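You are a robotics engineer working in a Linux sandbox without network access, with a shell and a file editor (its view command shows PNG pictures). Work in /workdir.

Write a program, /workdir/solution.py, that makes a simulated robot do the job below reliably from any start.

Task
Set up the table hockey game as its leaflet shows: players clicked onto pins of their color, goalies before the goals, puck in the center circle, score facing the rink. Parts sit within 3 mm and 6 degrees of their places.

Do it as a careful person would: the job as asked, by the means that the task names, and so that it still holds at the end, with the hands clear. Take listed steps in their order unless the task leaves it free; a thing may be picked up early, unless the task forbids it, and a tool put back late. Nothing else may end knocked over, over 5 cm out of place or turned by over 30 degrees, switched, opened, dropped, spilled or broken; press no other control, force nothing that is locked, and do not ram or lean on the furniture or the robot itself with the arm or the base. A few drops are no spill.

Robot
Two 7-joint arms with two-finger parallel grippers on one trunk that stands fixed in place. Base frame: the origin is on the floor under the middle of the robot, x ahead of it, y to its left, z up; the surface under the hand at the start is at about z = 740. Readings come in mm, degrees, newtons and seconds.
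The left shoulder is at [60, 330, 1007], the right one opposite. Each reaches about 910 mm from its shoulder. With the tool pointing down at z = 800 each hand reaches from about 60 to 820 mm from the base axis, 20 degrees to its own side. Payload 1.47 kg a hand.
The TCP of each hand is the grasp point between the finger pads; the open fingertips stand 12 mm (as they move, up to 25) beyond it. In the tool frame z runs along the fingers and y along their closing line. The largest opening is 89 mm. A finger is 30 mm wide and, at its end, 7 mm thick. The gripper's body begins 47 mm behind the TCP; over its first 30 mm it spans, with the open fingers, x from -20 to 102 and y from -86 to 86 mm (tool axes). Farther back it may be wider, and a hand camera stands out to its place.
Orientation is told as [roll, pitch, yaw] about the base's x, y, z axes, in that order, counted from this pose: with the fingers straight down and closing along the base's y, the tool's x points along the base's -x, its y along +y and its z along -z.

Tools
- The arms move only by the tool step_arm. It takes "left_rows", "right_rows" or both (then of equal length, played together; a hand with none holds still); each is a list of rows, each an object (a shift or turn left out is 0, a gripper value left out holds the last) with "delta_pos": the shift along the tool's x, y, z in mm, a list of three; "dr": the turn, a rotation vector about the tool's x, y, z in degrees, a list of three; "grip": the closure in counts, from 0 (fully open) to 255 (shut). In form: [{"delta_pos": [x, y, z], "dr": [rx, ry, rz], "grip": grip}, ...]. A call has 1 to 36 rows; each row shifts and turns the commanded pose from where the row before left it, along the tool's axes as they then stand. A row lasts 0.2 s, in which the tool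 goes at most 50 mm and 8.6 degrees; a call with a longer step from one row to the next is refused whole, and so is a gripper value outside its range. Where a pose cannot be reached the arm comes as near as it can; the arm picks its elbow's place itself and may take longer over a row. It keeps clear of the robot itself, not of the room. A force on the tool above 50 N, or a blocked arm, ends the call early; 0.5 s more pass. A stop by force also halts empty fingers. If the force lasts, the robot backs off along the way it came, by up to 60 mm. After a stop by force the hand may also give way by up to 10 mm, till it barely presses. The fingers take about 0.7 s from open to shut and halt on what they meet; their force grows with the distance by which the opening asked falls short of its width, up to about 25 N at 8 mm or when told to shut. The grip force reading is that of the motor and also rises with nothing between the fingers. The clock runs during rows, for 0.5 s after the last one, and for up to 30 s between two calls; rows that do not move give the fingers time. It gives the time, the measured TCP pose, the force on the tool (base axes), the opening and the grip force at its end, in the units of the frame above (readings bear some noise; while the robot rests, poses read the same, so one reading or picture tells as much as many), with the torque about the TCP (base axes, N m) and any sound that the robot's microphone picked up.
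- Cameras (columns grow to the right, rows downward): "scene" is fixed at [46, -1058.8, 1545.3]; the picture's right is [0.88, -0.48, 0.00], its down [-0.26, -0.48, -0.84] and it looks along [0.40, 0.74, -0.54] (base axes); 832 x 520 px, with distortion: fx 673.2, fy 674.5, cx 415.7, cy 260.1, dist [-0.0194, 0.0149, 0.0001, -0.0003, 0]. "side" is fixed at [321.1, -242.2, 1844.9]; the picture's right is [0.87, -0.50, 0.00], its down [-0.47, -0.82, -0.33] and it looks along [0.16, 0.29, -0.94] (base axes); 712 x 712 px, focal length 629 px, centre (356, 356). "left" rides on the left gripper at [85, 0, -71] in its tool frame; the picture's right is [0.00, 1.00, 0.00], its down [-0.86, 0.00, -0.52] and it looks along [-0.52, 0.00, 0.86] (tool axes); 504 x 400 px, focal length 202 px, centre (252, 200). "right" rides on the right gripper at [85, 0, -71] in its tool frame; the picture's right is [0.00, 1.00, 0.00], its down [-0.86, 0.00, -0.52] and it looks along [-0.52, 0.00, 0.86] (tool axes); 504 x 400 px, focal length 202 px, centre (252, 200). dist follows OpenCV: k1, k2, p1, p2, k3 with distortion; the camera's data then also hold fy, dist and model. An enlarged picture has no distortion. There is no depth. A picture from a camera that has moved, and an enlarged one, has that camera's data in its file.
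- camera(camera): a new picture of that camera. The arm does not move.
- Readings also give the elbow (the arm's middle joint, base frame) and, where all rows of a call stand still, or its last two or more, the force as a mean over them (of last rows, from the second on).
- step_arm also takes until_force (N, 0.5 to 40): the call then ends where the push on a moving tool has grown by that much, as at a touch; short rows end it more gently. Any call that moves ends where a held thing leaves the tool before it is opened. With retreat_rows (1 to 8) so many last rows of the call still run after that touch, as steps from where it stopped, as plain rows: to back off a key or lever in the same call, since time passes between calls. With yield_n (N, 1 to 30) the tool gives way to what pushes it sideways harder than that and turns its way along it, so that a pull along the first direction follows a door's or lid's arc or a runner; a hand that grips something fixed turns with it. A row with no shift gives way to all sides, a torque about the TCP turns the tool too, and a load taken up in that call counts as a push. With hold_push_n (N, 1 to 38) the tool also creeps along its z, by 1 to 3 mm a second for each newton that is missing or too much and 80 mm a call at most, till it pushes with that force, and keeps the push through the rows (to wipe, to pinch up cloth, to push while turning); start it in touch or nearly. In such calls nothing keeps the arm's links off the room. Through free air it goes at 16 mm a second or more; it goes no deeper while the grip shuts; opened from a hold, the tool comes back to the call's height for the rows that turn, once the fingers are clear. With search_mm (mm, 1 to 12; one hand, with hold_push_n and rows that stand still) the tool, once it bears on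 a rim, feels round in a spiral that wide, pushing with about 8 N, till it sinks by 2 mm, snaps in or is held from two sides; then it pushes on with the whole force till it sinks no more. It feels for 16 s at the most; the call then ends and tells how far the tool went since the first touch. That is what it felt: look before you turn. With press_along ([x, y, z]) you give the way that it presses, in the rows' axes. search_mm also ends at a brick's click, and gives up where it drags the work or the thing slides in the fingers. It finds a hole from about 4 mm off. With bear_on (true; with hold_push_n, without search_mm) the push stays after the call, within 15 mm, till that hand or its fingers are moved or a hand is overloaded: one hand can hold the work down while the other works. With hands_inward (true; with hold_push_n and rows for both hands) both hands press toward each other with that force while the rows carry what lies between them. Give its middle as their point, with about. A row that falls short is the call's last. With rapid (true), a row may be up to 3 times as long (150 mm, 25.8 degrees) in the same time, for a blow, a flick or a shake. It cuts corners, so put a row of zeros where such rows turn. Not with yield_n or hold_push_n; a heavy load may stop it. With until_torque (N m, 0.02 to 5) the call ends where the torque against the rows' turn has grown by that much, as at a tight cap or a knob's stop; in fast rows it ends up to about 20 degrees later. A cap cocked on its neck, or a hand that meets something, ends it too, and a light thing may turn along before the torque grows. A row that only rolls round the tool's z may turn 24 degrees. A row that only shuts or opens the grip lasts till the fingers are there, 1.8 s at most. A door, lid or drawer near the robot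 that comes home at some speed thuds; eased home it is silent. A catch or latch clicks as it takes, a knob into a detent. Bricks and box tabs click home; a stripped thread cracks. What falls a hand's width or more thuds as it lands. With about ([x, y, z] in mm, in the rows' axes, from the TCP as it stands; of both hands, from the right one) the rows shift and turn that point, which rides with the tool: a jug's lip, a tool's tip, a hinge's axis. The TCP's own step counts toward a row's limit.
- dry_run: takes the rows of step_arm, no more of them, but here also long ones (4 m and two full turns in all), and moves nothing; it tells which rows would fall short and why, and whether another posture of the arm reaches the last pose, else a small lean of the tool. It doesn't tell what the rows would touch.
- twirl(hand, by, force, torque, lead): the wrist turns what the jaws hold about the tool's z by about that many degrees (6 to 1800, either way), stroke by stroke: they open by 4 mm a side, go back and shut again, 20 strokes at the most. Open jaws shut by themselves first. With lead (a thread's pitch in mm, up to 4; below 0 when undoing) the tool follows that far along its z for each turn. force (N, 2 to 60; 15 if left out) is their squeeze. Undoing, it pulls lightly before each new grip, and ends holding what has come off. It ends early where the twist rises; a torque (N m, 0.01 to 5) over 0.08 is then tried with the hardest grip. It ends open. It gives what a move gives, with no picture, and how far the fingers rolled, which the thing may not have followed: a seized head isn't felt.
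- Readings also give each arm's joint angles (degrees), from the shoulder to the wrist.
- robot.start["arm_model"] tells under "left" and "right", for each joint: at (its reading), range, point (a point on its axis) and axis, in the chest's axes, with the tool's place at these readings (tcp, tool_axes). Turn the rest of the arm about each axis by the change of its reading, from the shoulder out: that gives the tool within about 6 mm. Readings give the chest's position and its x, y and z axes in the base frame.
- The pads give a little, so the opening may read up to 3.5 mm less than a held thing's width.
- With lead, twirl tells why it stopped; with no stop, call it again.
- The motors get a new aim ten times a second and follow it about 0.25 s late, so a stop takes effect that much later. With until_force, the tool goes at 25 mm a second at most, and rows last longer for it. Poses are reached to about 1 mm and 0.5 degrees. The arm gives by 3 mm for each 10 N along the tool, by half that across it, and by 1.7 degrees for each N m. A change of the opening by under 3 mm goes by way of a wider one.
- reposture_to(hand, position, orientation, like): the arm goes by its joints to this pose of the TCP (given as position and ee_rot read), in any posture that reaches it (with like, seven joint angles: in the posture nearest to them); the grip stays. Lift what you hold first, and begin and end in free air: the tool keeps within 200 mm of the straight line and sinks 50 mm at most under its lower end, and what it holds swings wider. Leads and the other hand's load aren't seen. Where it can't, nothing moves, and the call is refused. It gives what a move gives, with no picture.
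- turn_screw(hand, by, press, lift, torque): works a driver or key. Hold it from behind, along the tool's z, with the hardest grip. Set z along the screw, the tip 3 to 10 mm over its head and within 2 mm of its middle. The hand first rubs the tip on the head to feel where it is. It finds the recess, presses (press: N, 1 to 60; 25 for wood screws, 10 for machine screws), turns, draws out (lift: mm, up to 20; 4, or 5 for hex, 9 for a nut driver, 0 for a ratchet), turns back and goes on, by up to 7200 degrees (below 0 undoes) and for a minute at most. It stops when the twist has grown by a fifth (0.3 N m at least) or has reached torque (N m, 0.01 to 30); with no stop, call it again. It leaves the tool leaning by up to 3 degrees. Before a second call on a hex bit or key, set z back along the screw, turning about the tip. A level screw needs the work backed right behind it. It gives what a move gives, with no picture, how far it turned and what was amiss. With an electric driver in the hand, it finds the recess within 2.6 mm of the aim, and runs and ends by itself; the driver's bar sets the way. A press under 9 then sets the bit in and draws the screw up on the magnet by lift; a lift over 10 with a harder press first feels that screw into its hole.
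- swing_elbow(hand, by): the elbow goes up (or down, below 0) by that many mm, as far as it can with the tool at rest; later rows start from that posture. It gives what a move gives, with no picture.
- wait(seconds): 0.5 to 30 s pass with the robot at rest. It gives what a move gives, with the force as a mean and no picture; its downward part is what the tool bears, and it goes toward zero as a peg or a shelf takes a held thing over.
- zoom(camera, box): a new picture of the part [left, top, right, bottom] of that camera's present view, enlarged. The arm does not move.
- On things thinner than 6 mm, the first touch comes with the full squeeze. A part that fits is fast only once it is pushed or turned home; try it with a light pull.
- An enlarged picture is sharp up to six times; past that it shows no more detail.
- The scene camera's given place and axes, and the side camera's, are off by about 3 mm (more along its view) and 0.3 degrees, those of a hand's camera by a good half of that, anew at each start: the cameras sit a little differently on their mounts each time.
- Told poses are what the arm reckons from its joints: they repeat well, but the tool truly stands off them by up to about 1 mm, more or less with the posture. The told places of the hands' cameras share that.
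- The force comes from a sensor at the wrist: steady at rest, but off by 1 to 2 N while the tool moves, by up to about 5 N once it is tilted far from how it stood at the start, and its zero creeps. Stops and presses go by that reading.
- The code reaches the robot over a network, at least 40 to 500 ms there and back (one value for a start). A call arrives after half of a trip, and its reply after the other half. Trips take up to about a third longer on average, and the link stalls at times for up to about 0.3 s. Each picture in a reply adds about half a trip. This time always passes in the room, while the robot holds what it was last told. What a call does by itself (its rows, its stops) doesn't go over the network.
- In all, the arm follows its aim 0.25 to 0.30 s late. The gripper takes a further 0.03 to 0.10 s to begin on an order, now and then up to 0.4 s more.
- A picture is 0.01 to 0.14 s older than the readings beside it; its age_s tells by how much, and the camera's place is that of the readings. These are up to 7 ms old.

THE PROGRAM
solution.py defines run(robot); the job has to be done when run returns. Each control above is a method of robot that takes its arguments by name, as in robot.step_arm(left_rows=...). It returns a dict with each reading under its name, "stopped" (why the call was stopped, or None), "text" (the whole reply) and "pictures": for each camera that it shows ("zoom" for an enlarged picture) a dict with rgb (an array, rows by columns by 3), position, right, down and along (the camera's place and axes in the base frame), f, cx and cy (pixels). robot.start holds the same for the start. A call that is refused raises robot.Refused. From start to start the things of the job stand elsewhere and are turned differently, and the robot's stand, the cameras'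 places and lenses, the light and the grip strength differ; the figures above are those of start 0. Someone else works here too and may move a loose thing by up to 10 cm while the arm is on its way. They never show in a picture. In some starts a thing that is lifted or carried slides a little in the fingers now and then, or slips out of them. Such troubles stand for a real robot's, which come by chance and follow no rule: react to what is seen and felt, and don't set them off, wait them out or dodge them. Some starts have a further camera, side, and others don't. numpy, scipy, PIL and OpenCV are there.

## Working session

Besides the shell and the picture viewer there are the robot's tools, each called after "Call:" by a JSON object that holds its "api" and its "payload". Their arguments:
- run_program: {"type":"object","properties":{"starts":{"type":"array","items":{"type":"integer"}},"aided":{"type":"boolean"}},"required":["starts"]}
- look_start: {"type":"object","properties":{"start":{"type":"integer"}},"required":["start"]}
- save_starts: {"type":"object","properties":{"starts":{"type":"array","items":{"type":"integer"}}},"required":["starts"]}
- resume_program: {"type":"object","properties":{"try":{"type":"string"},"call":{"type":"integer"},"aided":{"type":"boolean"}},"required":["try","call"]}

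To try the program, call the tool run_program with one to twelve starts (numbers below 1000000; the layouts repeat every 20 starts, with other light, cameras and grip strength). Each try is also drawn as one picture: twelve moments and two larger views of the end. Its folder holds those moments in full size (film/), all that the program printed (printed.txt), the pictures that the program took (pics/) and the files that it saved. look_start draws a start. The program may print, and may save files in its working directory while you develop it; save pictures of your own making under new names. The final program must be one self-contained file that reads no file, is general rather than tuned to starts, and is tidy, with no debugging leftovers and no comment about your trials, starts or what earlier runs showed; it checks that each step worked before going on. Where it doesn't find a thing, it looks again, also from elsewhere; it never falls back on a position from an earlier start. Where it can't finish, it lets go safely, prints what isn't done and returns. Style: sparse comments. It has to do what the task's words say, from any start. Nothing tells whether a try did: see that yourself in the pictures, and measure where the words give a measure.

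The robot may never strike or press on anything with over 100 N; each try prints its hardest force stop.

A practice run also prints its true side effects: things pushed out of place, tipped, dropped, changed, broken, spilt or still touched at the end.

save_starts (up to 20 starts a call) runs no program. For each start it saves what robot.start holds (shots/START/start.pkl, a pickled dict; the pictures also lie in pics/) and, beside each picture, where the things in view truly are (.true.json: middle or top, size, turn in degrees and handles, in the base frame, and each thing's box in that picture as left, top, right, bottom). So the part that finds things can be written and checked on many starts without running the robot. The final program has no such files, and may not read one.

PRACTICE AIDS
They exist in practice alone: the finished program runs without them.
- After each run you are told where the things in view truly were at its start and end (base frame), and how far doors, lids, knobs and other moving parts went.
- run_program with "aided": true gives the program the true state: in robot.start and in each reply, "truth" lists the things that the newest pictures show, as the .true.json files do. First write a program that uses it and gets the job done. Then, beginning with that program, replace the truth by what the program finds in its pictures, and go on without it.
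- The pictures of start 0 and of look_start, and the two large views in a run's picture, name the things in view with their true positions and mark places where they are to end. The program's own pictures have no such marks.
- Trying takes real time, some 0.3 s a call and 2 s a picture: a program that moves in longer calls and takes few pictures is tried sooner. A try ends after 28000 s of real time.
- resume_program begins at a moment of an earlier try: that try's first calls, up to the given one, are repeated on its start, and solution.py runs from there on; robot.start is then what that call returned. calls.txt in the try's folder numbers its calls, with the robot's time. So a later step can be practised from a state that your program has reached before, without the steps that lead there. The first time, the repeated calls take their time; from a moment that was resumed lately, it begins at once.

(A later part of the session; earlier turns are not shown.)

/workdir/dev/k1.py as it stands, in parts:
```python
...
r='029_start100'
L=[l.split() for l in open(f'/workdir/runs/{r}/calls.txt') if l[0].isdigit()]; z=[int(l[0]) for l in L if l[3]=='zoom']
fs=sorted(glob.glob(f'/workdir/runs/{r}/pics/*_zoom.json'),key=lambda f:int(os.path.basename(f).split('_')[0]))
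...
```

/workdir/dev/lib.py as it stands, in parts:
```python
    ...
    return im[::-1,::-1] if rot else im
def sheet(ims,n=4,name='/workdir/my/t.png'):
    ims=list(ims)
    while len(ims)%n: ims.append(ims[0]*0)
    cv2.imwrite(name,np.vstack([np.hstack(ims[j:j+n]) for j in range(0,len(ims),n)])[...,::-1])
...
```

Call:
{"api": "run_program", "payload": {"starts": [110,111,112,113,114,115,116,117,118,119], "aided": false}}

```text
start 110: the program ran to its end; ended at 989 s after 493 calls; force stops 0; side effects: none; picture: runs/031_start110/film.png
truly, at the start (base frame, mm): toy goal middle [593.0, 303.0, 759.0], turned -91.0 degrees; end screen middle [774.0, 194.0, 778.0], turned -87.0 degrees; scoreboard post middle [802.0, -390.0, 795.0], turned -92.0 degrees; toy goal middle [636.0, -384.0, 759.0], turned 175.0 degrees; end screen middle [724.0, 191.0, 778.0], turned -87.0 degrees; scoreboard post middle [804.0, -334.0, 795.0], turned -92.0 degrees; toy scoreboard middle [685.0, -433.0, 763.0], turned -90.0 degrees; toy puck middle [426.0, 321.0, 745.0], turned -78.0 degrees; purple toy goalie middle [440.0, -84.0, 772.0], turned -147.0 degrees; purple toy skater middle [434.0, 43.0, 772.0], turned -177.0 degrees; purple toy skater middle [565.0, 221.0, 772.0], turned 1.0 degrees; purple toy skater middle [618.0, 245.0, 772.0], turned -106.0 degrees; purple toy skater middle [460.0, 249.0, 772.0], turned 4.0 degrees; purple toy skater middle [549.0, 160.0, 772.0], turned 84.0 degrees; orange toy goalie middle [527.0, -530.0, 772.0], turned -100.0 degrees; orange toy skater middle [500.0, -462.0, 772.0], turned -47.0 degrees
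truly, at the end (base frame, mm): toy goal middle [619.0, 47.0, 775.0], turned -90.0 degrees; end screen middle [619.0, 81.0, 799.0], turned 0.0 degrees; scoreboard post middle [735.0, -80.0, 810.0], turned -89.0 degrees; toy goal middle [619.0, -287.0, 775.0], turned 90.0 degrees; end screen middle [620.0, -321.0, 799.0], turned -180.0 degrees; scoreboard post middle [736.0, -160.0, 810.0], turned -119.0 degrees; toy scoreboard middle [736.0, -120.0, 867.0], turned -90.0 degrees; toy puck middle [619.0, -120.0, 761.0], turned -48.0 degrees; purple toy goalie middle [616.0, 4.0, 788.0], turned -90.0 degrees; purple toy skater middle [690.0, -156.0, 788.0], turned -90.0 degrees; purple toy skater middle [558.0, -30.0, 788.0], turned -90.0 degrees; purple toy skater middle [616.0, -79.0, 788.0], turned -90.0 degrees; purple toy skater middle [542.0, -156.0, 788.0], turned -90.0 degrees; purple toy skater middle [674.0, -30.0, 788.0], turned -89.0 degrees; orange toy goalie middle [616.0, -248.0, 788.0], turned -90.0 degrees; orange toy skater middle [616.0, -165.0, 788.0], turned -90.0 degrees
The game is set up.

start 111: the program ran to its end; ended at 1080 s after 484 calls; force stops 0; side effects: none; picture: runs/031_start111/film.png
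truly, at the start (base frame, mm): toy goal middle [548.0, 320.0, 759.0], turned -169.0 degrees; end screen middle [715.0, 274.0, 778.0], turned -118.0 degrees; scoreboard post middle [705.0, -464.0, 795.0], turned -81.0 degrees; toy goal middle [579.0, -369.0, 759.0], turned -82.0 degrees; end screen middle [671.0, 298.0, 778.0], turned -118.0 degrees; scoreboard post middle [697.0, -408.0, 795.0], turned -81.0 degrees; toy scoreboard middle [640.0, -405.0, 763.0], turned -90.0 degrees; toy puck middle [466.0, 330.0, 745.0], turned -78.0 degrees; purple toy goalie middle [399.0, 91.0, 772.0], turned 92.0 degrees; purple toy skater middle [483.0, 261.0, 772.0], turned 155.0 degrees; purple toy skater middle [369.0, 230.0, 772.0], turned -171.0 degrees; purple toy skater middle [459.0, 176.0, 772.0], turned -169.0 degrees; purple toy skater middle [406.0, -33.0, 772.0], turned -175.0 degrees; purple toy skater middle [388.0, 349.0, 772.0], turned -69.0 degrees; orange toy goalie middle [511.0, -406.0, 772.0], turned -175.0 degrees; orange toy skater middle [400.0, -131.0, 772.0], turned -71.0 degrees
truly, at the end (base frame, mm): toy goal middle [569.0, 97.0, 775.0], turned -90.0 degrees; end screen middle [570.0, -272.0, 799.0], turned 0.0 degrees; scoreboard post middle [686.0, -110.0, 810.0], turned 91.0 degrees; toy goal middle [570.0, -237.0, 775.0], turned 90.0 degrees; end screen middle [569.0, 131.0, 799.0], turned 0.0 degrees; scoreboard post middle [686.0, -30.0, 810.0], turned 90.0 degrees; toy scoreboard middle [686.0, -70.0, 867.0], turned -90.0 degrees; toy puck middle [570.0, -71.0, 761.0], turned -47.0 degrees; purple toy goalie middle [566.0, 54.0, 788.0], turned -89.0 degrees; purple toy skater middle [492.0, -106.0, 788.0], turned -90.0 degrees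; purple toy skater middle [640.0, -106.0, 788.0], turned -90.0 degrees; purple toy skater middle [624.0, 20.0, 788.0], turned -91.0 degrees; purple toy skater middle [508.0, 20.0, 788.0], turned -90.0 degrees; purple toy skater middle [566.0, -29.0, 788.0], turned -90.0 degrees; orange toy goalie middle [566.0, -198.0, 788.0], turned -90.0 degrees; orange toy skater middle [508.0, -164.0, 788.0], turned -90.0 degrees
Looking again: the goal slipped out.
The game is set up.

start 112: the program ran to its end; ended at 1011 s after 423 calls; force stops 0; side effects: none; picture: runs/031_start112/film.png
truly, at the start (base frame, mm): toy goal middle [391.0, 329.0, 759.0], turned 148.0 degrees; end screen middle [664.0, 331.0, 778.0], turned -107.0 degrees; scoreboard post middle [664.0, -406.0, 795.0], turned -82.0 degrees; toy goal middle [548.0, -392.0, 759.0], turned 179.0 degrees; end screen middle [616.0, 346.0, 778.0], turned -107.0 degrees; scoreboard post middle [656.0, -351.0, 795.0], turned -82.0 degrees; toy scoreboard middle [761.0, -337.0, 763.0], turned -64.0 degrees; toy puck middle [453.0, 356.0, 745.0], turned -172.0 degrees; purple toy goalie middle [333.0, -17.0, 772.0], turned -120.0 degrees; purple toy skater middle [360.0, 62.0, 772.0], turned -15.0 degrees; purple toy skater middle [496.0, 247.0, 772.0], turned 99.0 degrees; purple toy skater middle [509.0, 410.0, 772.0], turned 137.0 degrees; purple toy skater middle [338.0, 113.0, 772.0], turned 19.0 degrees; purple toy skater middle [337.0, 231.0, 772.0], turned 153.0 degrees; orange toy goalie middle [483.0, -458.0, 772.0], turned -73.0 degrees; orange toy skater middle [349.0, -89.0, 772.0], turned 121.0 degrees
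truly, at the end (base frame, mm): toy goal middle [520.0, 147.0, 775.0], turned -90.0 degrees; end screen middle [520.0, 182.0, 799.0], turned 0.0 degrees; scoreboard post middle [636.0, 20.0, 810.0], turned 91.0 degrees; toy goal middle [519.0, -187.0, 775.0], turned 90.0 degrees; end screen middle [520.0, -221.0, 799.0], turned 0.0 degrees; scoreboard post middle [636.0, -60.0, 810.0], turned 90.0 degrees; toy scoreboard middle [636.0, -20.0, 867.0], turned -90.0 degrees; toy puck middle [520.0, -20.0, 761.0], turned -142.0 degrees; purple toy goalie middle [516.0, 104.0, 788.0], turned -90.0 degrees; purple toy skater middle [516.0, 21.0, 788.0], turned -90.0 degrees; purple toy skater middle [574.0, 70.0, 788.0], turned -90.0 degrees; purple toy skater middle [458.0, 70.0, 788.0], turned -90.0 degrees; purple toy skater middle [590.0, -56.0, 788.0], turned -90.0 degrees; purple toy skater middle [442.0, -56.0, 788.0], turned -89.0 degrees; orange toy goalie middle [516.0, -148.0, 788.0], turned -90.0 degrees; orange toy skater middle [574.0, -114.0, 788.0], turned -90.0 degrees
The game is set up.

start 113: the program ran to its end; ended at 1265 s after 528 calls; force stops 0; side effects: none; picture: runs/031_start113/film.png
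truly, at the start (base frame, mm): toy goal middle [467.0, 85.0, 759.0], turned 79.0 degrees; end screen middle [603.0, 155.0, 778.0], turned -88.0 degrees; scoreboard post middle [620.0, -547.0, 795.0], turned -79.0 degrees; toy goal middle [476.0, -574.0, 759.0], turned 108.0 degrees; end screen middle [553.0, 154.0, 778.0], turned -88.0 degrees; scoreboard post middle [610.0, -492.0, 795.0], turned -79.0 degrees; toy scoreboard middle [737.0, -460.0, 763.0], turned 102.0 degrees; toy puck middle [326.0, 257.0, 745.0], turned 157.0 degrees; purple toy goalie middle [298.0, -116.0, 772.0], turned -6.0 degrees; purple toy skater middle [356.0, 95.0, 772.0], turned -108.0 degrees; purple toy skater middle [292.0, -32.0, 772.0], turned 43.0 degrees; purple toy skater middle [353.0, 185.0, 772.0], turned -43.0 degrees; purple toy skater middle [700.0, 151.0, 772.0], turned 21.0 degrees; purple toy skater middle [434.0, 148.0, 772.0], turned -36.0 degrees; orange toy goalie middle [521.0, -485.0, 772.0], turned -77.0 degrees; orange toy skater middle [260.0, -532.0, 772.0], turned -60.0 degrees
truly, at the end (base frame, mm): toy goal middle [470.0, -3.0, 775.0], turned -90.0 degrees; end screen middle [469.0, 31.0, 799.0], turned -180.0 degrees; scoreboard post middle [586.0, -130.0, 810.0], turned 91.0 degrees; toy goal middle [470.0, -338.0, 775.0], turned 90.0 degrees; end screen middle [469.0, -372.0, 799.0], turned 0.0 degrees; scoreboard post middle [586.0, -210.0, 810.0], turned 91.0 degrees; toy scoreboard middle [711.0, -438.0, 751.0], turned 89.0 degrees; toy puck middle [470.0, -170.0, 761.0], turned 127.0 degrees; purple toy goalie middle [466.0, -46.0, 788.0], turned -89.0 degrees; purple toy skater middle [524.0, -80.0, 788.0], turned -90.0 degrees; purple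 toy skater middle [392.0, -206.0, 788.0], turned -90.0 degrees; purple toy skater middle [408.0, -80.0, 788.0], turned -90.0 degrees; purple toy skater middle [466.0, -129.0, 788.0], turned -90.0 degrees; purple toy skater middle [540.0, -206.0, 788.0], turned -90.0 degrees; orange toy goalie middle [466.0, -298.0, 788.0], turned -90.0 degrees; orange toy skater middle [408.0, -264.0, 788.0], turned -89.0 degrees
Looking again: the scoreboard slipped out.
Looking again: the scoreboard could not be gripped.
Not done: scoreboard

start 114: the program ran to its end; ended at 967 s after 474 calls; force stops 0; side effects: none; picture: runs/031_start114/film.png
truly, at the start (base frame, mm): toy goal middle [490.0, 195.0, 759.0], turned -125.0 degrees; end screen middle [644.0, 256.0, 778.0], turned -86.0 degrees; scoreboard post middle [683.0, -405.0, 795.0], turned -90.0 degrees; toy goal middle [458.0, -338.0, 759.0], turned 114.0 degrees; end screen middle [594.0, 253.0, 778.0], turned -86.0 degrees; scoreboard post middle [684.0, -349.0, 795.0], turned -90.0 degrees; toy scoreboard middle [632.0, -385.0, 763.0], turned -88.0 degrees; toy puck middle [301.0, 111.0, 745.0], turned -38.0 degrees; purple toy goalie middle [502.0, 280.0, 772.0], turned -5.0 degrees; purple toy skater middle [326.0, -19.0, 772.0], turned 167.0 degrees; purple toy skater middle [739.0, 296.0, 772.0], turned -31.0 degrees; purple toy skater middle [365.0, 178.0, 772.0], turned 59.0 degrees; purple toy skater middle [412.0, 258.0, 772.0], turned 126.0 degrees; purple toy skater middle [341.0, 328.0, 772.0], turned -106.0 degrees; orange toy goalie middle [351.0, -196.0, 772.0], turned 63.0 degrees; orange toy skater middle [456.0, -508.0, 772.0], turned 101.0 degrees
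truly, at the end (base frame, mm): toy goal middle [519.0, 97.0, 775.0], turned -90.0 degrees; end screen middle [519.0, 132.0, 799.0], turned 0.0 degrees; scoreboard post middle [636.0, -30.0, 810.0], turned 90.0 degrees; toy goal middle [519.0, -237.0, 775.0], turned 90.0 degrees; end screen middle [520.0, -271.0, 799.0], turned 0.0 degrees; scoreboard post middle [636.0, -110.0, 810.0], turned 90.0 degrees; toy scoreboard middle [636.0, -70.0, 867.0], turned -90.0 degrees; toy puck middle [519.0, -71.0, 761.0], turned -127.0 degrees; purple toy goalie middle [516.0, 54.0, 788.0], turned -89.0 degrees; purple toy skater middle [442.0, -106.0, 788.0], turned -90.0 degrees; purple toy skater middle [458.0, 20.0, 788.0], turned -91.0 degrees; purple toy skater middle [574.0, 20.0, 788.0], turned -90.0 degrees; purple toy skater middle [590.0, -106.0, 788.0], turned -90.0 degrees; purple toy skater middle [516.0, -29.0, 788.0], turned -90.0 degrees; orange toy goalie middle [516.0, -198.0, 788.0], turned -90.0 degrees; orange toy skater middle [458.0, -164.0, 788.0], turned -90.0 degrees
The game is set up.

start 115: the program ran to its end; ended at 1052 s after 521 calls; force stops 0; side effects: none; picture: runs/031_start115/film.png
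truly, at the start (base frame, mm): toy goal middle [722.0, 222.0, 759.0], turned 73.0 degrees; end screen middle [621.0, 213.0, 778.0], turned -93.0 degrees; scoreboard post middle [610.0, -489.0, 795.0], turned -94.0 degrees; toy goal middle [533.0, -545.0, 759.0], turned -169.0 degrees; end screen middle [571.0, 215.0, 778.0], turned -93.0 degrees; scoreboard post middle [615.0, -433.0, 795.0], turned -94.0 degrees; toy scoreboard middle [723.0, -478.0, 763.0], turned -131.0 degrees; toy puck middle [773.0, 124.0, 745.0], turned -94.0 degrees; purple toy goalie middle [297.0, 301.0, 772.0], turned 11.0 degrees; purple toy skater middle [449.0, 243.0, 772.0], turned -31.0 degrees; purple toy skater middle [283.0, -42.0, 772.0], turned -142.0 degrees; purple toy skater middle [682.0, 93.0, 772.0], turned 161.0 degrees; purple toy skater middle [322.0, 197.0, 772.0], turned 157.0 degrees; purple toy skater middle [466.0, 154.0, 772.0], turned -127.0 degrees; orange toy goalie middle [317.0, -505.0, 772.0], turned 81.0 degrees; orange toy skater middle [336.0, -407.0, 772.0], turned 146.0 degrees
truly, at the end (base frame, mm): toy goal middle [469.0, 47.0, 775.0], turned -90.0 degrees; end screen middle [469.0, 82.0, 799.0], turned -180.0 degrees; scoreboard post middle [585.0, -80.0, 810.0], turned 91.0 degrees; toy goal middle [469.0, -287.0, 775.0], turned 90.0 degrees; end screen middle [469.0, -322.0, 799.0], turned 0.0 degrees; scoreboard post middle [585.0, -160.0, 810.0], turned 90.0 degrees; toy scoreboard middle [585.0, -120.0, 867.0], turned -90.0 degrees; toy puck middle [469.0, -121.0, 761.0], turned 176.0 degrees; purple toy goalie middle [465.0, 4.0, 788.0], turned -88.0 degrees; purple toy skater middle [539.0, -156.0, 788.0], turned -90.0 degrees;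 purple toy skater middle [407.0, -30.0, 788.0], turned -89.0 degrees; purple toy skater middle [523.0, -30.0, 788.0], turned -90.0 degrees; purple toy skater middle [391.0, -156.0, 788.0], turned -90.0 degrees; purple toy skater middle [465.0, -79.0, 788.0], turned -91.0 degrees; orange toy goalie middle [465.0, -248.0, 788.0], turned -91.0 degrees; orange toy skater middle [465.0, -165.0, 788.0], turned -90.0 degrees
Not done: post

start 116: the program ran to its end; ended at 894 s after 430 calls; force stops 0; side effects: none; picture: runs/031_start116/film.png
truly, at the start (base frame, mm): toy goal middle [434.0, 270.0, 759.0], turned 166.0 degrees; end screen middle [565.0, 197.0, 778.0], turned -100.0 degrees; scoreboard post middle [673.0, -413.0, 795.0], turned -63.0 degrees; toy goal middle [477.0, -403.0, 759.0], turned -41.0 degrees; end screen middle [516.0, 205.0, 778.0], turned -100.0 degrees; scoreboard post middle [648.0, -363.0, 795.0], turned -63.0 degrees; toy scoreboard middle [558.0, -443.0, 763.0], turned -103.0 degrees; toy puck middle [253.0, 122.0, 745.0], turned 105.0 degrees; purple toy goalie middle [294.0, 56.0, 772.0], turned -25.0 degrees; purple toy skater middle [296.0, -32.0, 772.0], turned -130.0 degrees; purple toy skater middle [286.0, 233.0, 772.0], turned -28.0 degrees; purple toy skater middle [421.0, 174.0, 772.0], turned 164.0 degrees; purple toy skater middle [344.0, 132.0, 772.0], turned -125.0 degrees; purple toy skater middle [573.0, 314.0, 772.0], turned -31.0 degrees; orange toy goalie middle [619.0, -548.0, 772.0], turned -75.0 degrees; orange toy skater middle [267.0, -159.0, 772.0], turned 174.0 degrees
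truly, at the end (base frame, mm): toy goal middle [469.0, 47.0, 775.0], turned -90.0 degrees; end screen middle [469.0, 82.0, 799.0], turned -180.0 degrees; scoreboard post middle [586.0, -80.0, 810.0], turned 90.0 degrees; toy goal middle [469.0, -287.0, 775.0], turned 90.0 degrees; end screen middle [469.0, -321.0, 799.0], turned 180.0 degrees; scoreboard post middle [586.0, -160.0, 810.0], turned 91.0 degrees; toy scoreboard middle [586.0, -120.0, 867.0], turned -90.0 degrees; toy puck middle [470.0, -120.0, 761.0], turned 15.0 degrees; purple toy goalie middle [466.0, 4.0, 788.0], turned -90.0 degrees; purple toy skater middle [392.0, -156.0, 788.0], turned -90.0 degrees; purple toy skater middle [540.0, -156.0, 788.0], turned -90.0 degrees; purple toy skater middle [466.0, -79.0, 788.0], turned -90.0 degrees; purple toy skater middle [524.0, -30.0, 788.0], turned -90.0 degrees; purple toy skater middle [408.0, -30.0, 788.0], turned -90.0 degrees; orange toy goalie middle [466.0, -248.0, 788.0], turned -91.0 degrees; orange toy skater middle [408.0, -214.0, 788.0], turned -92.0 degrees
Looking again: the goal could not be gripped.
The game is set up.

start 117: the program ran to its end; ended at 1432 s after 662 calls; force stops 0; side effects: none; picture: runs/031_start117/film.png
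truly, at the start (base frame, mm): toy goal middle [328.0, 375.0, 759.0], turned -75.0 degrees; end screen middle [631.0, 300.0, 778.0], turned -90.0 degrees; scoreboard post middle [593.0, -369.0, 795.0], turned -91.0 degrees; toy goal middle [720.0, -300.0, 759.0], turned 14.0 degrees; end screen middle [581.0, 300.0, 778.0], turned -90.0 degrees; scoreboard post middle [595.0, -313.0, 795.0], turned -91.0 degrees; toy scoreboard middle [500.0, -409.0, 763.0], turned 80.0 degrees; toy puck middle [719.0, 297.0, 745.0], turned 48.0 degrees; purple toy goalie middle [286.0, 161.0, 772.0], turned -158.0 degrees; purple toy skater middle [328.0, 247.0, 772.0], turned -127.0 degrees; purple toy skater middle [517.0, 309.0, 772.0], turned 42.0 degrees; purple toy skater middle [428.0, 372.0, 772.0], turned 128.0 degrees; purple toy skater middle [435.0, 295.0, 772.0], turned 164.0 degrees; purple toy skater middle [390.0, 242.0, 772.0], turned -33.0 degrees; orange toy goalie middle [743.0, -372.0, 772.0], turned -98.0 degrees; orange toy skater middle [308.0, -218.0, 772.0], turned -53.0 degrees
truly, at the end (base frame, mm): toy goal middle [470.0, -187.0, 775.0], turned 90.0 degrees; end screen middle [468.0, 181.0, 799.0], turned 0.0 degrees; scoreboard post middle [565.0, 8.0, 761.0], turned -1.0 degrees; toy goal middle [469.0, 147.0, 775.0], turned -90.0 degrees; end screen middle [470.0, -222.0, 799.0], turned -180.0 degrees; scoreboard post middle [586.0, -60.0, 810.0], turned -91.0 degrees; toy scoreboard middle [500.0, -409.0, 763.0], turned 80.0 degrees; toy puck middle [469.0, -21.0, 761.0], turned 77.0 degrees; purple toy goalie middle [465.0, 104.0, 788.0], turned -90.0 degrees; purple toy skater middle [523.0, 70.0, 788.0], turned -90.0 degrees; purple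 toy skater middle [540.0, -56.0, 788.0], turned -90.0 degrees; purple toy skater middle [407.0, 69.0, 788.0], turned -90.0 degrees; purple toy skater middle [392.0, -57.0, 788.0], turned -90.0 degrees; purple toy skater middle [465.0, 21.0, 788.0], turned -90.0 degrees; orange toy goalie middle [466.0, -148.0, 788.0], turned -90.0 degrees; orange toy skater middle [408.0, -114.0, 788.0], turned -91.0 degrees
Looking again: the post could not be gripped.
Looking again: the post could not be gripped.
Looking again: the post could not be gripped.
Looking again: the post is not where it was.
Looking again: the post is not where it was.
Looking again: the post could not be gripped.
Looking again: the post is not where it was.
Not done: post, scoreboard

start 118: the program ran to its end; ended at 1037 s after 481 calls; force stops 0; side effects: none; picture: runs/031_start118/film.png
truly, at the start (base frame, mm): toy goal middle [286.0, 0.0, 759.0], turned 48.0 degrees; end screen middle [667.0, 258.0, 778.0], turned -101.0 degrees; scoreboard post middle [573.0, -423.0, 795.0], turned -86.0 degrees; toy goal middle [637.0, -182.0, 759.0], turned -173.0 degrees; end screen middle [618.0, 268.0, 778.0], turned -101.0 degrees; scoreboard post middle [569.0, -367.0, 795.0], turned -86.0 degrees; toy scoreboard middle [315.0, -462.0, 763.0], turned -174.0 degrees; toy puck middle [439.0, 177.0, 745.0], turned -113.0 degrees; purple toy goalie middle [338.0, 300.0, 772.0], turned 24.0 degrees; purple toy skater middle [337.0, 236.0, 772.0], turned -171.0 degrees; purple toy skater middle [534.0, 389.0, 772.0], turned -105.0 degrees; purple toy skater middle [275.0, 318.0, 772.0], turned -137.0 degrees; purple toy skater middle [283.0, 381.0, 772.0], turned 130.0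 degrees; purple toy skater middle [436.0, 333.0, 772.0], turned 108.0 degrees; orange toy goalie middle [668.0, -451.0, 772.0], turned -174.0 degrees; orange toy skater middle [648.0, -352.0, 772.0], turned 100.0 degrees
truly, at the end (base frame, mm): toy goal middle [469.0, 97.0, 775.0], turned -90.0 degrees; end screen middle [468.0, 132.0, 799.0], turned 180.0 degrees; scoreboard post middle [585.0, -30.0, 810.0], turned 90.0 degrees; toy goal middle [470.0, -237.0, 775.0], turned 90.0 degrees; end screen middle [470.0, -272.0, 799.0], turned 0.0 degrees; scoreboard post middle [586.0, -110.0, 810.0], turned 90.0 degrees; toy scoreboard middle [585.0, -70.0, 867.0], turned -90.0 degrees; toy puck middle [470.0, -70.0, 761.0], turned -143.0 degrees; purple toy goalie middle [465.0, 54.0, 788.0], turned -90.0 degrees; purple toy skater middle [407.0, 20.0, 788.0], turned -91.0 degrees; purple toy skater middle [523.0, 20.0, 788.0], turned -90.0 degrees; purple toy skater middle [391.0, -106.0, 788.0], turned -90.0 degrees; purple toy skater middle [465.0, -29.0, 788.0], turned -90.0 degrees; purple toy skater middle [539.0, -106.0, 788.0], turned -90.0 degrees; orange toy goalie middle [466.0, -198.0, 788.0], turned -90.0 degrees; orange toy skater middle [465.0, -115.0, 788.0], turned -89.0 degrees
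The game is set up.

start 119: the program ran to its end; ended at 1044 s after 521 calls; force stops 0; side effects: none; picture: runs/031_start119/film.png
truly, at the start (base frame, mm): toy goal middle [730.0, 155.0, 759.0], turned -16.0 degrees; end screen middle [603.0, 158.0, 778.0], turned -69.0 degrees; scoreboard post middle [654.0, -521.0, 795.0], turned -103.0 degrees; toy goal middle [483.0, -578.0, 759.0], turned -48.0 degrees; end screen middle [556.0, 140.0, 778.0], turned -69.0 degrees; scoreboard post middle [667.0, -467.0, 795.0], turned -103.0 degrees; toy scoreboard middle [576.0, -520.0, 763.0], turned -78.0 degrees; toy puck middle [486.0, 82.0, 745.0], turned 107.0 degrees; purple toy goalie middle [301.0, -116.0, 772.0], turned 175.0 degrees; purple toy skater middle [282.0, 164.0, 772.0], turned 156.0 degrees; purple toy skater middle [360.0, 232.0, 772.0], turned -148.0 degrees; purple toy skater middle [302.0, 35.0, 772.0], turned 93.0 degrees; purple toy skater middle [390.0, 142.0, 772.0], turned 6.0 degrees; purple toy skater middle [419.0, 84.0, 772.0], turned -135.0 degrees; orange toy goalie middle [516.0, -438.0, 772.0], turned -93.0 degrees; orange toy skater middle [422.0, -491.0, 772.0], turned -103.0 degrees
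truly, at the end (base frame, mm): toy goal middle [469.0, -3.0, 775.0], turned -90.0 degrees; end screen middle [469.0, 31.0, 799.0], turned -180.0 degrees; scoreboard post middle [586.0, -130.0, 810.0], turned 90.0 degrees; toy goal middle [470.0, -338.0, 775.0], turned 90.0 degrees; end screen middle [470.0, -372.0, 799.0], turned 0.0 degrees; scoreboard post middle [586.0, -210.0, 810.0], turned -75.0 degrees; toy scoreboard middle [586.0, -170.0, 867.0], turned -90.0 degrees; toy puck middle [470.0, -171.0, 761.0], turned 77.0 degrees; purple toy goalie middle [465.0, -47.0, 788.0], turned -90.0 degrees; purple toy skater middle [392.0, -207.0, 788.0], turned -89.0 degrees; purple toy skater middle [466.0, -130.0, 788.0], turned -90.0 degrees; purple toy skater middle [540.0, -206.0, 788.0], turned -90.0 degrees; purple toy skater middle [407.0, -81.0, 788.0], turned -90.0 degrees; purple toy skater middle [524.0, -80.0, 788.0], turned -90.0 degrees; orange toy goalie middle [466.0, -299.0, 788.0], turned -90.0 degrees; orange toy skater middle [540.0, -138.0, 788.0], turned -90.0 degrees
Looking again: the post slipped out.
The game is set up.
```

View /workdir/runs/031_start113/film.png

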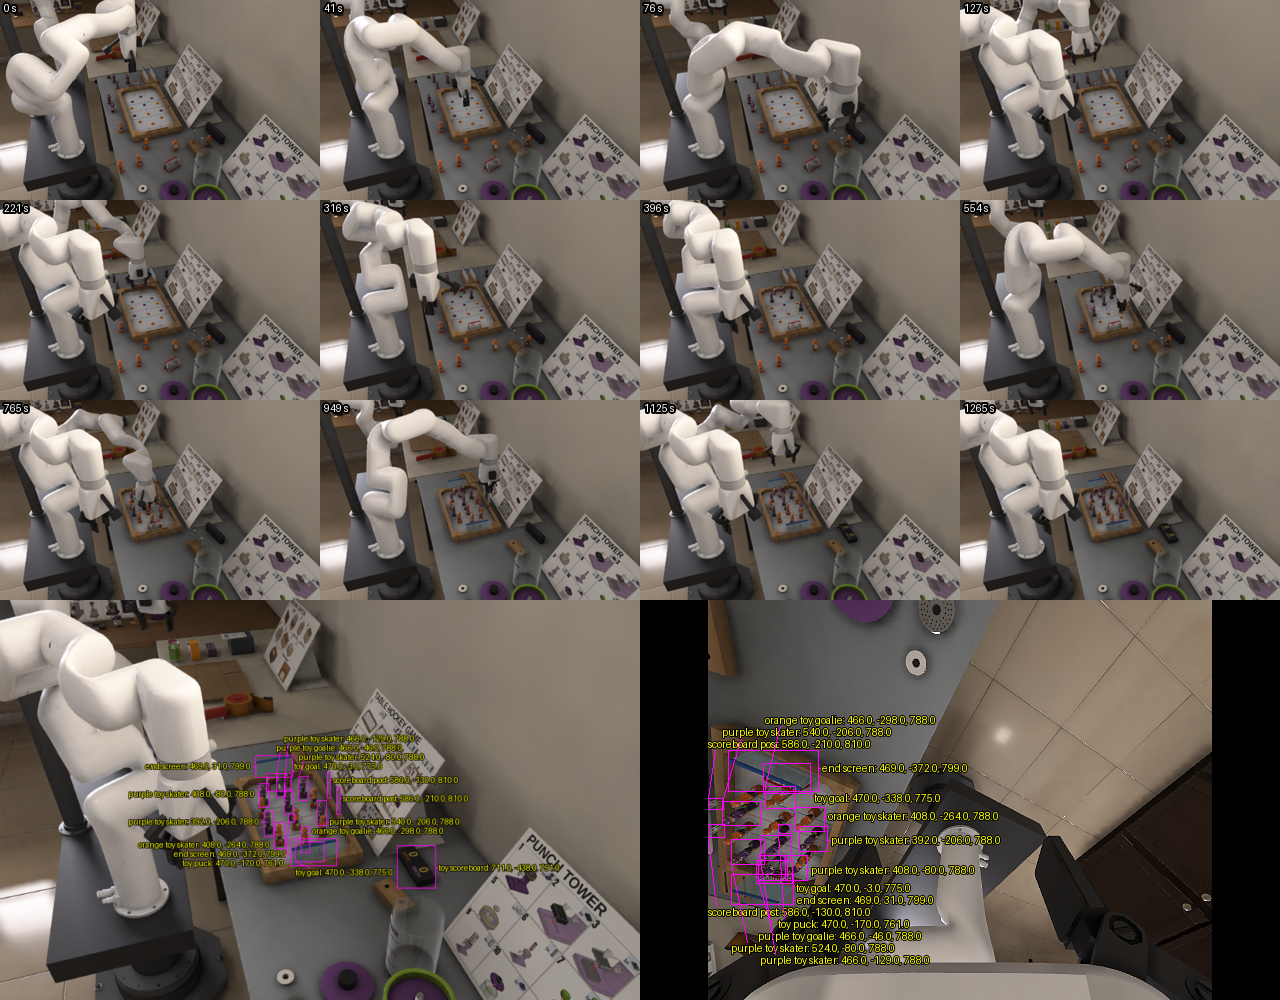

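```bash
cd /workdir; cp solution.py dev/solution_031.py; tail -n 85 runs/031_start113/calls.txt | cut -c1-200; ls runs/031_start113/pics | tail -n 50 | grep png | tr '\n' ' '
```

```text
444 1095.1 s zoom
445 1095.9 s zoom
446 1098.2 s step_arm
447 1098.8 s zoom
448 1099.5 s zoom
449 1106.3 s step_arm
450 1106.8 s zoom
451 1107.6 s zoom
452 1110.4 s step_arm
453 1111.0 s zoom
454 1111.7 s zoom
455 1125.2 s step_arm
456 1127.6 s step_arm
457 1128.2 s zoom
458 1129.0 s zoom
459 1131.7 s step_arm
460 1132.1 s zoom
461 1133.0 s zoom
462 1135.6 s step_arm
463 1136.1 s zoom
464 1136.8 s zoom
465 1139.7 s step_arm
466 1140.2 s zoom
467 1140.9 s zoom
468 1143.7 s step_arm
469 1144.2 s zoom
470 1145.0 s zoom
471 1147.7 s step_arm
472 1148.2 s zoom
473 1148.9 s zoom
474 1151.2 s step_arm
475 1151.7 s zoom
476 1152.4 s zoom
477 1159.3 s step_arm
478 1159.8 s zoom
479 1160.5 s zoom
480 1163.3 s step_arm
481 1163.9 s zoom
482 1164.7 s zoom
483 1168.4 s step_arm
484 1174.6 s step_arm
485 1176.9 s step_arm
486 1177.5 s zoom
487 1178.2 s zoom
488 1181.1 s step_arm
489 1181.6 s zoom
490 1182.3 s zoom
491 1185.0 s step_arm
492 1185.6 s zoom
493 1186.3 s zoom
494 1189.0 s step_arm
495 1189.5 s zoom
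496 1190.2 s zoom
497 1193.0 s step_arm
498 1193.6 s zoom
499 1194.3 s zoom
500 1197.0 s step_arm
501 1197.5 s zoom
502 1198.3 s zoom
503 1200.7 s step_arm
504 1201.2 s zoom
505 1202.0 s zoom
506 1209.0 s step_arm
507 1209.5 s zoom
508 1210.3 s zoom
509 1213.2 s step_arm
510 1213.6 s zoom
511 1214.4 s zoom
512 1225.7 s step_arm
513 1226.3 s zoom
514 1227.9 s step_arm
515 1231.5 s step_arm
516 1233.5 s step_arm
517 1241.7 s step_arm
518 1243.5 s step_arm
519 1244.0 s zoom
520 1244.8 s zoom
521 1246.8 s step_arm
522 1247.3 s zoom
523 1248.1 s zoom
524 1255.0 s step_arm
525 1255.5 s zoom
526 1256.3 s zoom
527 1262.7 s step_arm
528 1265.1 s reposture_to
539_zoom.png 540_zoom.png 542_zoom.png 543_zoom.png 546_zoom.png 547_zoom.png 549_zoom.png 550_zoom.png 552_zoom.png 553_zoom.png 555_zoom.png 556_zoom.png 558_zoom.png 559_zoom.png 561_zoom.png 562_zoom.png 564_zoom.png 565_zoom.png 567_zoom.png 573_zoom.png 574_zoom.png 576_zoom.png 577_zoom.png 580_zoom.png 581_zoom.png 
```

View /workdir/runs/031_start117/film.png

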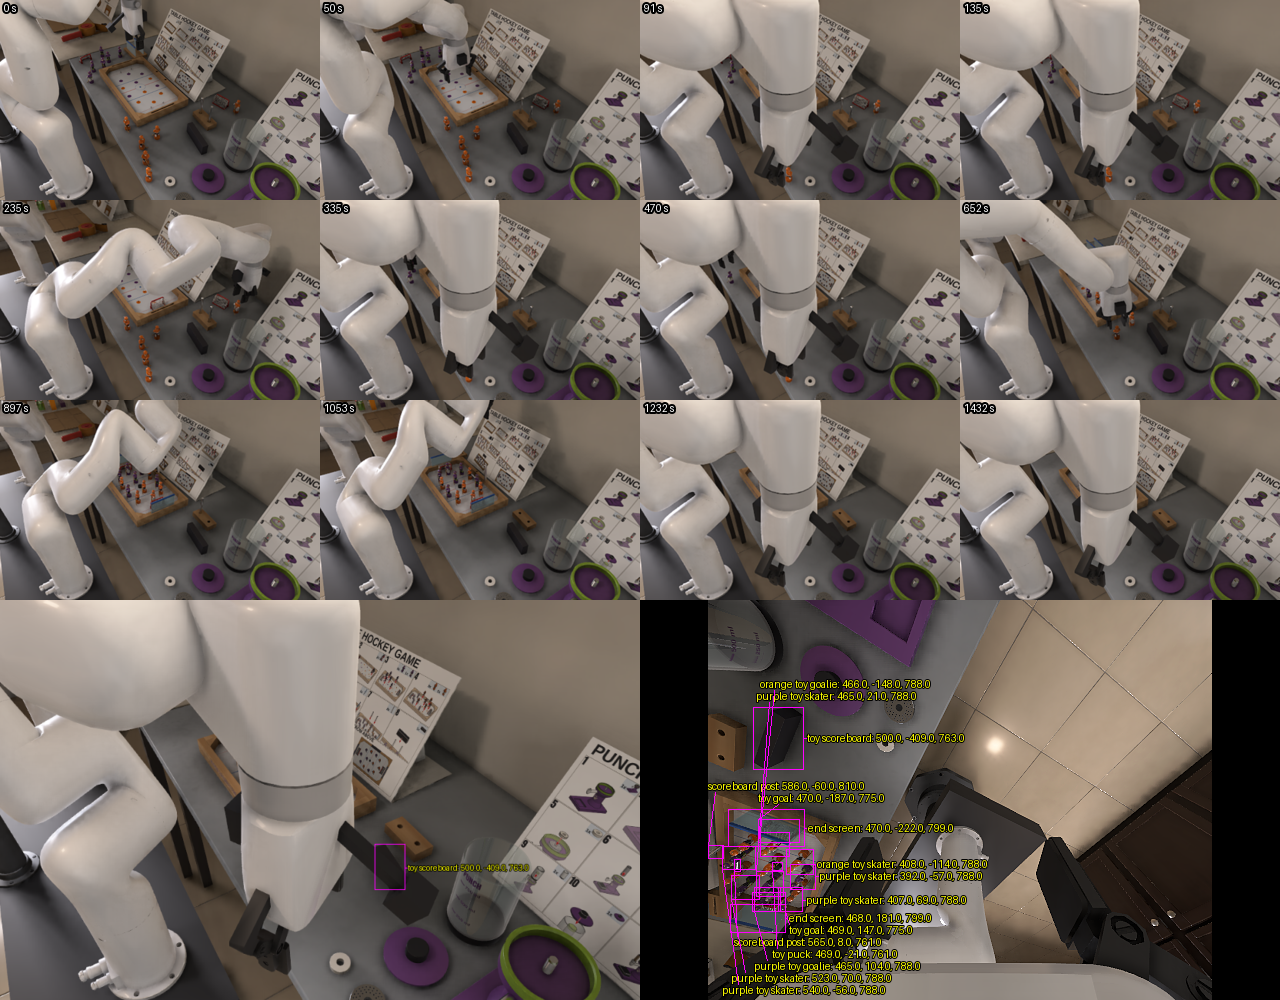

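```bash
cd /workdir; sed -n '385,470p' runs/031_start117/calls.txt | awk '{printf "%s:%s:%s ", $1,$2,substr($4,1,1)}'; echo; ls runs/031_start117/pics | grep png | tr '\n' ' ' | sed 's/_zoom.png//g' | cut -c700-; sed -n 70,270p src/60_plan.py
```

```text
385:898.9:s 386:900.1:s 387:901.4:s 388:903.7:s 389:905.0:s 390:906.2:s 391:908.4:s 392:909.6:s 393:911.1:s 394:913.4:s 395:914.9:s 396:916.2:s 397:918.5:s 398:922.6:s 399:924.2:s 400:925.3:s 401:927.0:s 402:928.5:s 403:929.9:s 404:934.4:s 405:935.9:s 406:936.2:z 407:938.2:s 408:940.3:s 409:941.6:s 410:942.6:s 411:945.0:s 412:946.4:s 413:947.5:s 414:950.1:s 415:955.9:s 416:957.0:s 417:958.3:s 418:960.2:s 419:960.5:z 420:967.8:s 421:975.0:s 422:975.4:z 423:976.9:s 424:980.1:s 425:981.4:s 426:982.9:s 427:984.7:s 428:986.8:s 429:988.3:s 430:988.7:z 431:989.2:z 432:991.3:s 433:991.7:z 434:992.3:z 435:998.9:s 436:999.4:z 437:999.9:z 438:1006.0:s 439:1006.3:z 440:1007.9:s 441:1011.2:s 442:1012.5:s 443:1014.7:s 444:1017.6:s 445:1019.0:s 446:1022.9:s 447:1024.4:s 448:1024.8:z 449:1026.7:s 450:1030.1:s 451:1031.4:s 452:1033.3:s 453:1033.6:z 454:1036.0:s 455:1036.3:z 456:1037.8:s 457:1041.1:s 458:1042.3:s 459:1043.6:s 460:1045.4:s 461:1052.9:s 462:1054.5:s 463:1054.8:z 464:1055.4:z 465:1057.4:s 466:1057.8:z 467:1058.4:z 468:1065.0:s 469:1065.4:z 470:1065.9:z 
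97 598 600 601 603 604 606 607 609 610 613 614 617 618 620 621 623 624 626 627 629 630 632 633 635 636 638 639 644 645 647 648 650 651 653 654 656 657 660 661 663 664 666 667 669 670 675 678 679 681 682 684 685 687 696 697 699 700 702 703 706 709 710 712 713 715 716 
    def place(kind, depth, *where):
        return Place(kind, rink @ upright(*where), depth, True)
    ends = (-1, 1)
    return [[place(GOAL, 8, s * GOAL_LINE, 0, FLOOR, 90 + 90 * s) for s in ends],
            *([place((SKATER if i else GOALIE)[team], 8, s * x, y, FLOOR) for i, (x, y) in enumerate(PINS)]
              for team, s in TEAMS.items()),
            [place(PUCK, 0, 0, 0, FLOOR)],
            [place(SCREEN, 14, s * SLOT, 0, BOARDS - 14, 90) for s in ends],
            [place(POST, 20, s * HOLE[0], HOLE[1], BOARDS - 20) for s in ends],
            [place(BOARD, 16, 0, HOLE[1], BOARDS + 64)]]


Move = namedtuple('Move', 'cost arm grip thing place target openings', defaults=[None] * 6)
NO_MOVE = Move(np.inf)


@cache
def hand(opening):
    return Model(hand_solids(opening), 50)


class Room:
    """The free space among the things, but for some that are to be moved."""

    def __init__(self, scene, *but):
        things = [thing for thing in scene.things if thing not in but]
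        self.points = np.concatenate([thing.cloud() for thing in things])
        self.doubt = np.concatenate([np.full(len(t.kind.cloud), DOUBT.get(t.kind, 0)) for t in things])
        self.tree = cKDTree(self.points)

    def clearance(self, body, pose):
        centres, radii = apply(pose, body.centre), norm(body.axes, axis=(1, 2)) + 25
        near = np.unique(np.concatenate(self.tree.query_ball_point(centres, radii))).astype(int)
        return np.min(body.distance(apply(inv(pose), self.points[near])) - self.doubt[near], initial=25)

    def opening(self, tool, width, gaps):
        """The opening that leaves most room on both sides of the fingers: that room, the opening."""
        best = -np.inf, None
        for gap in gaps:
            if gap > best[0]:
                opening = round(min(width + 2 * gap, 88))
                best = max(best, (min(gap, self.clearance(hand(opening), tool)), opening))
        return best

    def route(self, arm, goal, body):
        """The lowest way to a pose that keeps the body clear, or else the clearest."""
        def lack(A, B, need):
            d = offset(A, B)
            poses = arm.between(A, B, np.linspace(0, 1, 2 + int(norm(d[:3]) / 15 + norm(d[3:]) / 5)))
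            return max(max(need - self.clearance(body, T), -arm.slack(T) - 3) for T in poses)
        start, ways = arm.aim, []
        needs = [min(self.clearance(body, T) - 1, 14) for T in (start, goal)]
        low = max(start[2, 3], goal[2, 3])
        for height in np.arange(low, max(low, HIGH) + 31, 15):
            up, over = arm.at_height(start, height), arm.at_height(goal, height)
            worst = max(lack(start, up, needs[0]), lack(up, over, 14), lack(over, goal, needs[1]))
            ways.append((worst, [up, over, goal]))
            if worst <= 0:
                break
        return min(ways, key=lambda way: way[0])[1]


class Planner:
    """Plans the moves of one part, with a margin round the hand and as if some other things were gone."""

    def __init__(self, scene, arms, margin, thing, *gone):
        self.scene, self.arms, self.margin, self.thing = scene, arms, margin, thing
        self.room, self.known = Room(scene, thing, *gone), {}

    def access(self, arm, tool, width, taking):
        """The cost of having the tool at a pose, and the opening to come or to leave with."""
        key = arm, taking, round(width), np.round(tool, 2).tobytes()
            slack, room, opening = min(arm.slack(tool), arm.slack(shifted(tool, Z * 45))), -np.inf, None
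            if slack > 0 and hand(round(width)).lowest(tool) > TABLE:
                room, opening = self.room.opening(tool, width, (8, 5, 3) if taking else (5, 3.5, 2))
            spare = room - self.margin * (1 if taking else 0.5)
            cost = 3 * ramp(-slack, -25, 0) + 6 * ramp(-spare, -4 if taking else -2, 0) ** 2
            cost += 8 * ramp(-arm.posture(tool)[0][5], -24, -12)  # a nearly straight wrist may flip
            cost += sum(4 * math.exp(-(norm(offset(tool, T)) / 25) ** 2) for T in arm.failures)
            self.known[key] = cost if spare >= 0 else np.inf, opening

    def direct(self, place, start=None, limit=np.inf):
        """The best single move of the part to a place."""
        best, targets = Move(limit), place.poses()
        start = self.thing.pose if start is None else start
        for grip, arm in product(grips(self.thing.kind), self.arms) if place.kind is self.thing.kind else ():
            if grip.cost < best.cost and (grip.firm or not place.final and lean(place.pose) < 45):
                take, wide = self.access(arm, start @ grip.entry, grip.span, True)
                for target in targets:
                    if grip.cost + take < best.cost:
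                        put, narrow = self.access(arm, target @ grip.pose, grip.width, False)
                        cost = grip.cost + take + put + 0.2 * (arm is not self.arms[0])
                        if cost < best.cost:
                            best = Move(cost, arm, grip, self.thing, place, target, (wide, narrow))
        return best if best.arm else NO_MOVE

    def spots(self, ice=True, rest=frame()):
        """Free spots for setting the part down, roomy and central ones first; each with its possible turns."""
        kind, rink, taken = self.thing.kind, self.scene.rink.pose, [self.thing.pose]
        corners = np.array(list(product(*zip(kind.cloud.min(0), kind.cloud.max(0)))))

        def free(pose):
            x, y, _ = abs(apply(inv(rink), apply(pose, corners)).T)
            if pose[2, 3] - rest[2, 3] > TABLE + 1:
                held_up = ice and x.max() < 192 and y.max() < 107
            else:
                held_up = self.scene.on_table(apply(pose, corners))
            return held_up and self.room.clearance(kind.hull, pose) > 6

        def merit(pose):
            return norm((pose - rink)[:2, 3]) / 15 - min(self.room.tree.query(apply(pose, Z * 15))[0], kind.radius + 30)
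        poses = [rink @ upright(x, y, FLOOR * (abs(x) < 210 and abs(y) < 125))
                 for x, y in product(range(-352, 353, 22), range(-220, 221, 22))]
        for pose in sorted(poses, key=merit) if kind not in HELD_BY else ():
            if len(taken) < 12 and all(norm((pose - other)[:2, 3]) > 60 for other in taken):
                turns = [pose @ upright(0, 0, 0, yaw) @ shifted(rest, -apply(rest, kind.middle) * (1, 1, 0))
                         for yaw in range(0, 360 if kind.turns else 1, 30)]
                if stops := [Place(kind, T) for T in turns if free(T)]:
                    taken.append(pose)
                    yield stops

    def detour(self, places, limit=np.inf):
        """The first of two moves that set the part down on the way, for another grip or the other hand."""
        best = Move(limit - 4)
        for stops in self.spots():
            for stop in stops:
                first = self.direct(stop, limit=best.cost)
                for place in places if first.arm else ():
                    cost = first.cost + self.direct(place, stop.pose, best.cost - first.cost).cost
                    if cost < best.cost:
                        best = first._replace(cost=cost)
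            if best.arm:
                return best._replace(cost=best.cost + 4)
        return NO_MOVE

    def ways_out(self, arm):
        """Moves that set the part down as it is held: on a free spot, or where it came from."""
        origin = Place(self.thing.kind, self.thing.pose, SUNK.get(self.thing.kind, 0))
        for stops in chain(islice(self.spots(), 4), [[origin]]):
            options = [(*self.access(arm, stop.pose @ inv(arm.held), arm.opening + 3, False), stop) for stop in stops]
            cost, opening, stop = min(options, key=lambda option: option[0])
            if cost < np.inf:
                yield Move(cost, arm, None, self.thing, stop, stop.pose, (None, opening))

    def any_move(self, places):
        return min((self.direct(place) for place in places), key=cost_of).arm or self.detour(places).arm


def cost_of(move):
    return move.cost


def next_move(scene, arms, things, places):
    """The move to make next, with less room round the hand only if need be; arms[0] is the one at work."""
    for margin, choose in product((2, 0), (easiest_move, making_way)):
        move = choose(partial(Planner, scene, arms, margin), scene, things, places)
        if move.arm:
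            return move
    return NO_MOVE


def righting_move(scene, arms, thing):
    """A move toward standing a fallen part on a free spot."""
    spots = Planner(scene, arms, 0, thing).spots(False, thing.kind.righted)
    return next_move(scene, arms, [thing], sum(islice(spots, 4), []))


def easiest_move(plan, scene, things, places):
    """Shares the places out among the parts and gives the easiest of these moves."""
    planners = [plan(thing) for thing in things]
    moves = [[planner.direct(place) for place in places] for planner in planners]
    pairs = zip(*linear_sum_assignment([[min(move.cost, 30) for move in row] for row in moves]))
    best = min((moves[i][j] for i, j in pairs), key=cost_of)
    for planner in planners if best.cost > 8 else ():
        best = min(best, planner.detour(places, best.cost), key=cost_of)
    return best


def making_way(plan, scene, things, places):
    """A move of another part that frees one of these: on to an open place of its kind, or aside."""
    for thing, other in product(things, scene.things):
        if other.place and other.kind is thing.kind and plan(thing, other).any_move([other.place]):
            move = min(map(plan(other).direct, places), key=cost_of)
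            if move.arm:
                return move
    loose = [thing for thing in scene.all(*PARTS) if not thing.place]
    for thing in things:
        for other in sorted(loose, key=thing.gap)[1:5]:
            if plan(thing, other).any_move(places):
                planner = plan(other)
                for stops in planner.spots(ice=False):
                    move = min(map(planner.direct, stops), key=cost_of)
                    if move.arm and norm((move.target - thing.pose)[:2, 3]) > 110 + other.kind.radius:
                        return move
    return NO_MOVE
```

```bash
cd /workdir; cat > dev/sheet.py <<'EOF'
"""sheet.py run t0 t1 [n] [scale] [maxcount]: the zoom pictures of a run between two times"""
import sys,glob,cv2,json,numpy as np
r,t0,t1=sys.argv[1],float(sys.argv[2]),float(sys.argv[3]); n=int(sys.argv[4]) if len(sys.argv)>4 else 4; k=float(sys.argv[5]) if len(sys.argv)>5 else .75
calls=[l.split() for l in open(f'/workdir/runs/{r}/calls.txt') if l.split()[-1]=='zoom']
pics=sorted(glob.glob(f'/workdir/runs/{r}/pics/*_zoom.png'),key=lambda f:int(f.split('/')[-1].split('_')[0]))
calls=calls[-len(pics):]
ims=[]
for c,f in zip(calls,pics):
    if t0<=float(c[1])<=t1:
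        im=cv2.resize(cv2.imread(f)[::-1,::-1],None,fx=k,fy=k,interpolation=cv2.INTER_AREA)
        cv2.putText(im,f'{c[0]} {c[1]}s',(4,16),0,.5,(0,255,255),1); ims.append(im)
ims=ims[:int(sys.argv[6]) if len(sys.argv)>6 else 16]
while len(ims)%n: ims.append(ims[0]*0)
cv2.imwrite('/workdir/my/t.png',np.vstack([np.hstack(ims[j:j+n]) for j in range(0,len(ims),n)]))
EOF
python3 dev/sheet.py 031_start117 840 1040 4 .75; sed -n '350,386p' runs/031_start117/calls.txt | awk '{printf "%s:%s:%s ", $1,$2,substr($4,1,1)}'
```

```text
350:834.0:z 351:835.5:s 352:838.8:s 353:840.4:s 354:842.5:s 355:850.8:s 356:852.1:s 357:856.1:s 358:857.6:s 359:858.0:z 360:860.2:s 361:862.3:s 362:863.6:s 363:864.7:s 364:866.7:s 365:868.0:s 366:869.3:s 367:871.3:s 368:872.6:s 369:873.9:s 370:875.9:s 371:877.2:s 372:878.2:s 373:880.3:s 374:881.5:s 375:882.9:s 376:884.9:s 377:886.3:s 378:887.5:s 379:889.6:s 380:890.9:s 381:892.1:s 382:894.2:s 383:895.5:s 384:896.7:s 385:898.9:s 386:900.1:s 
```

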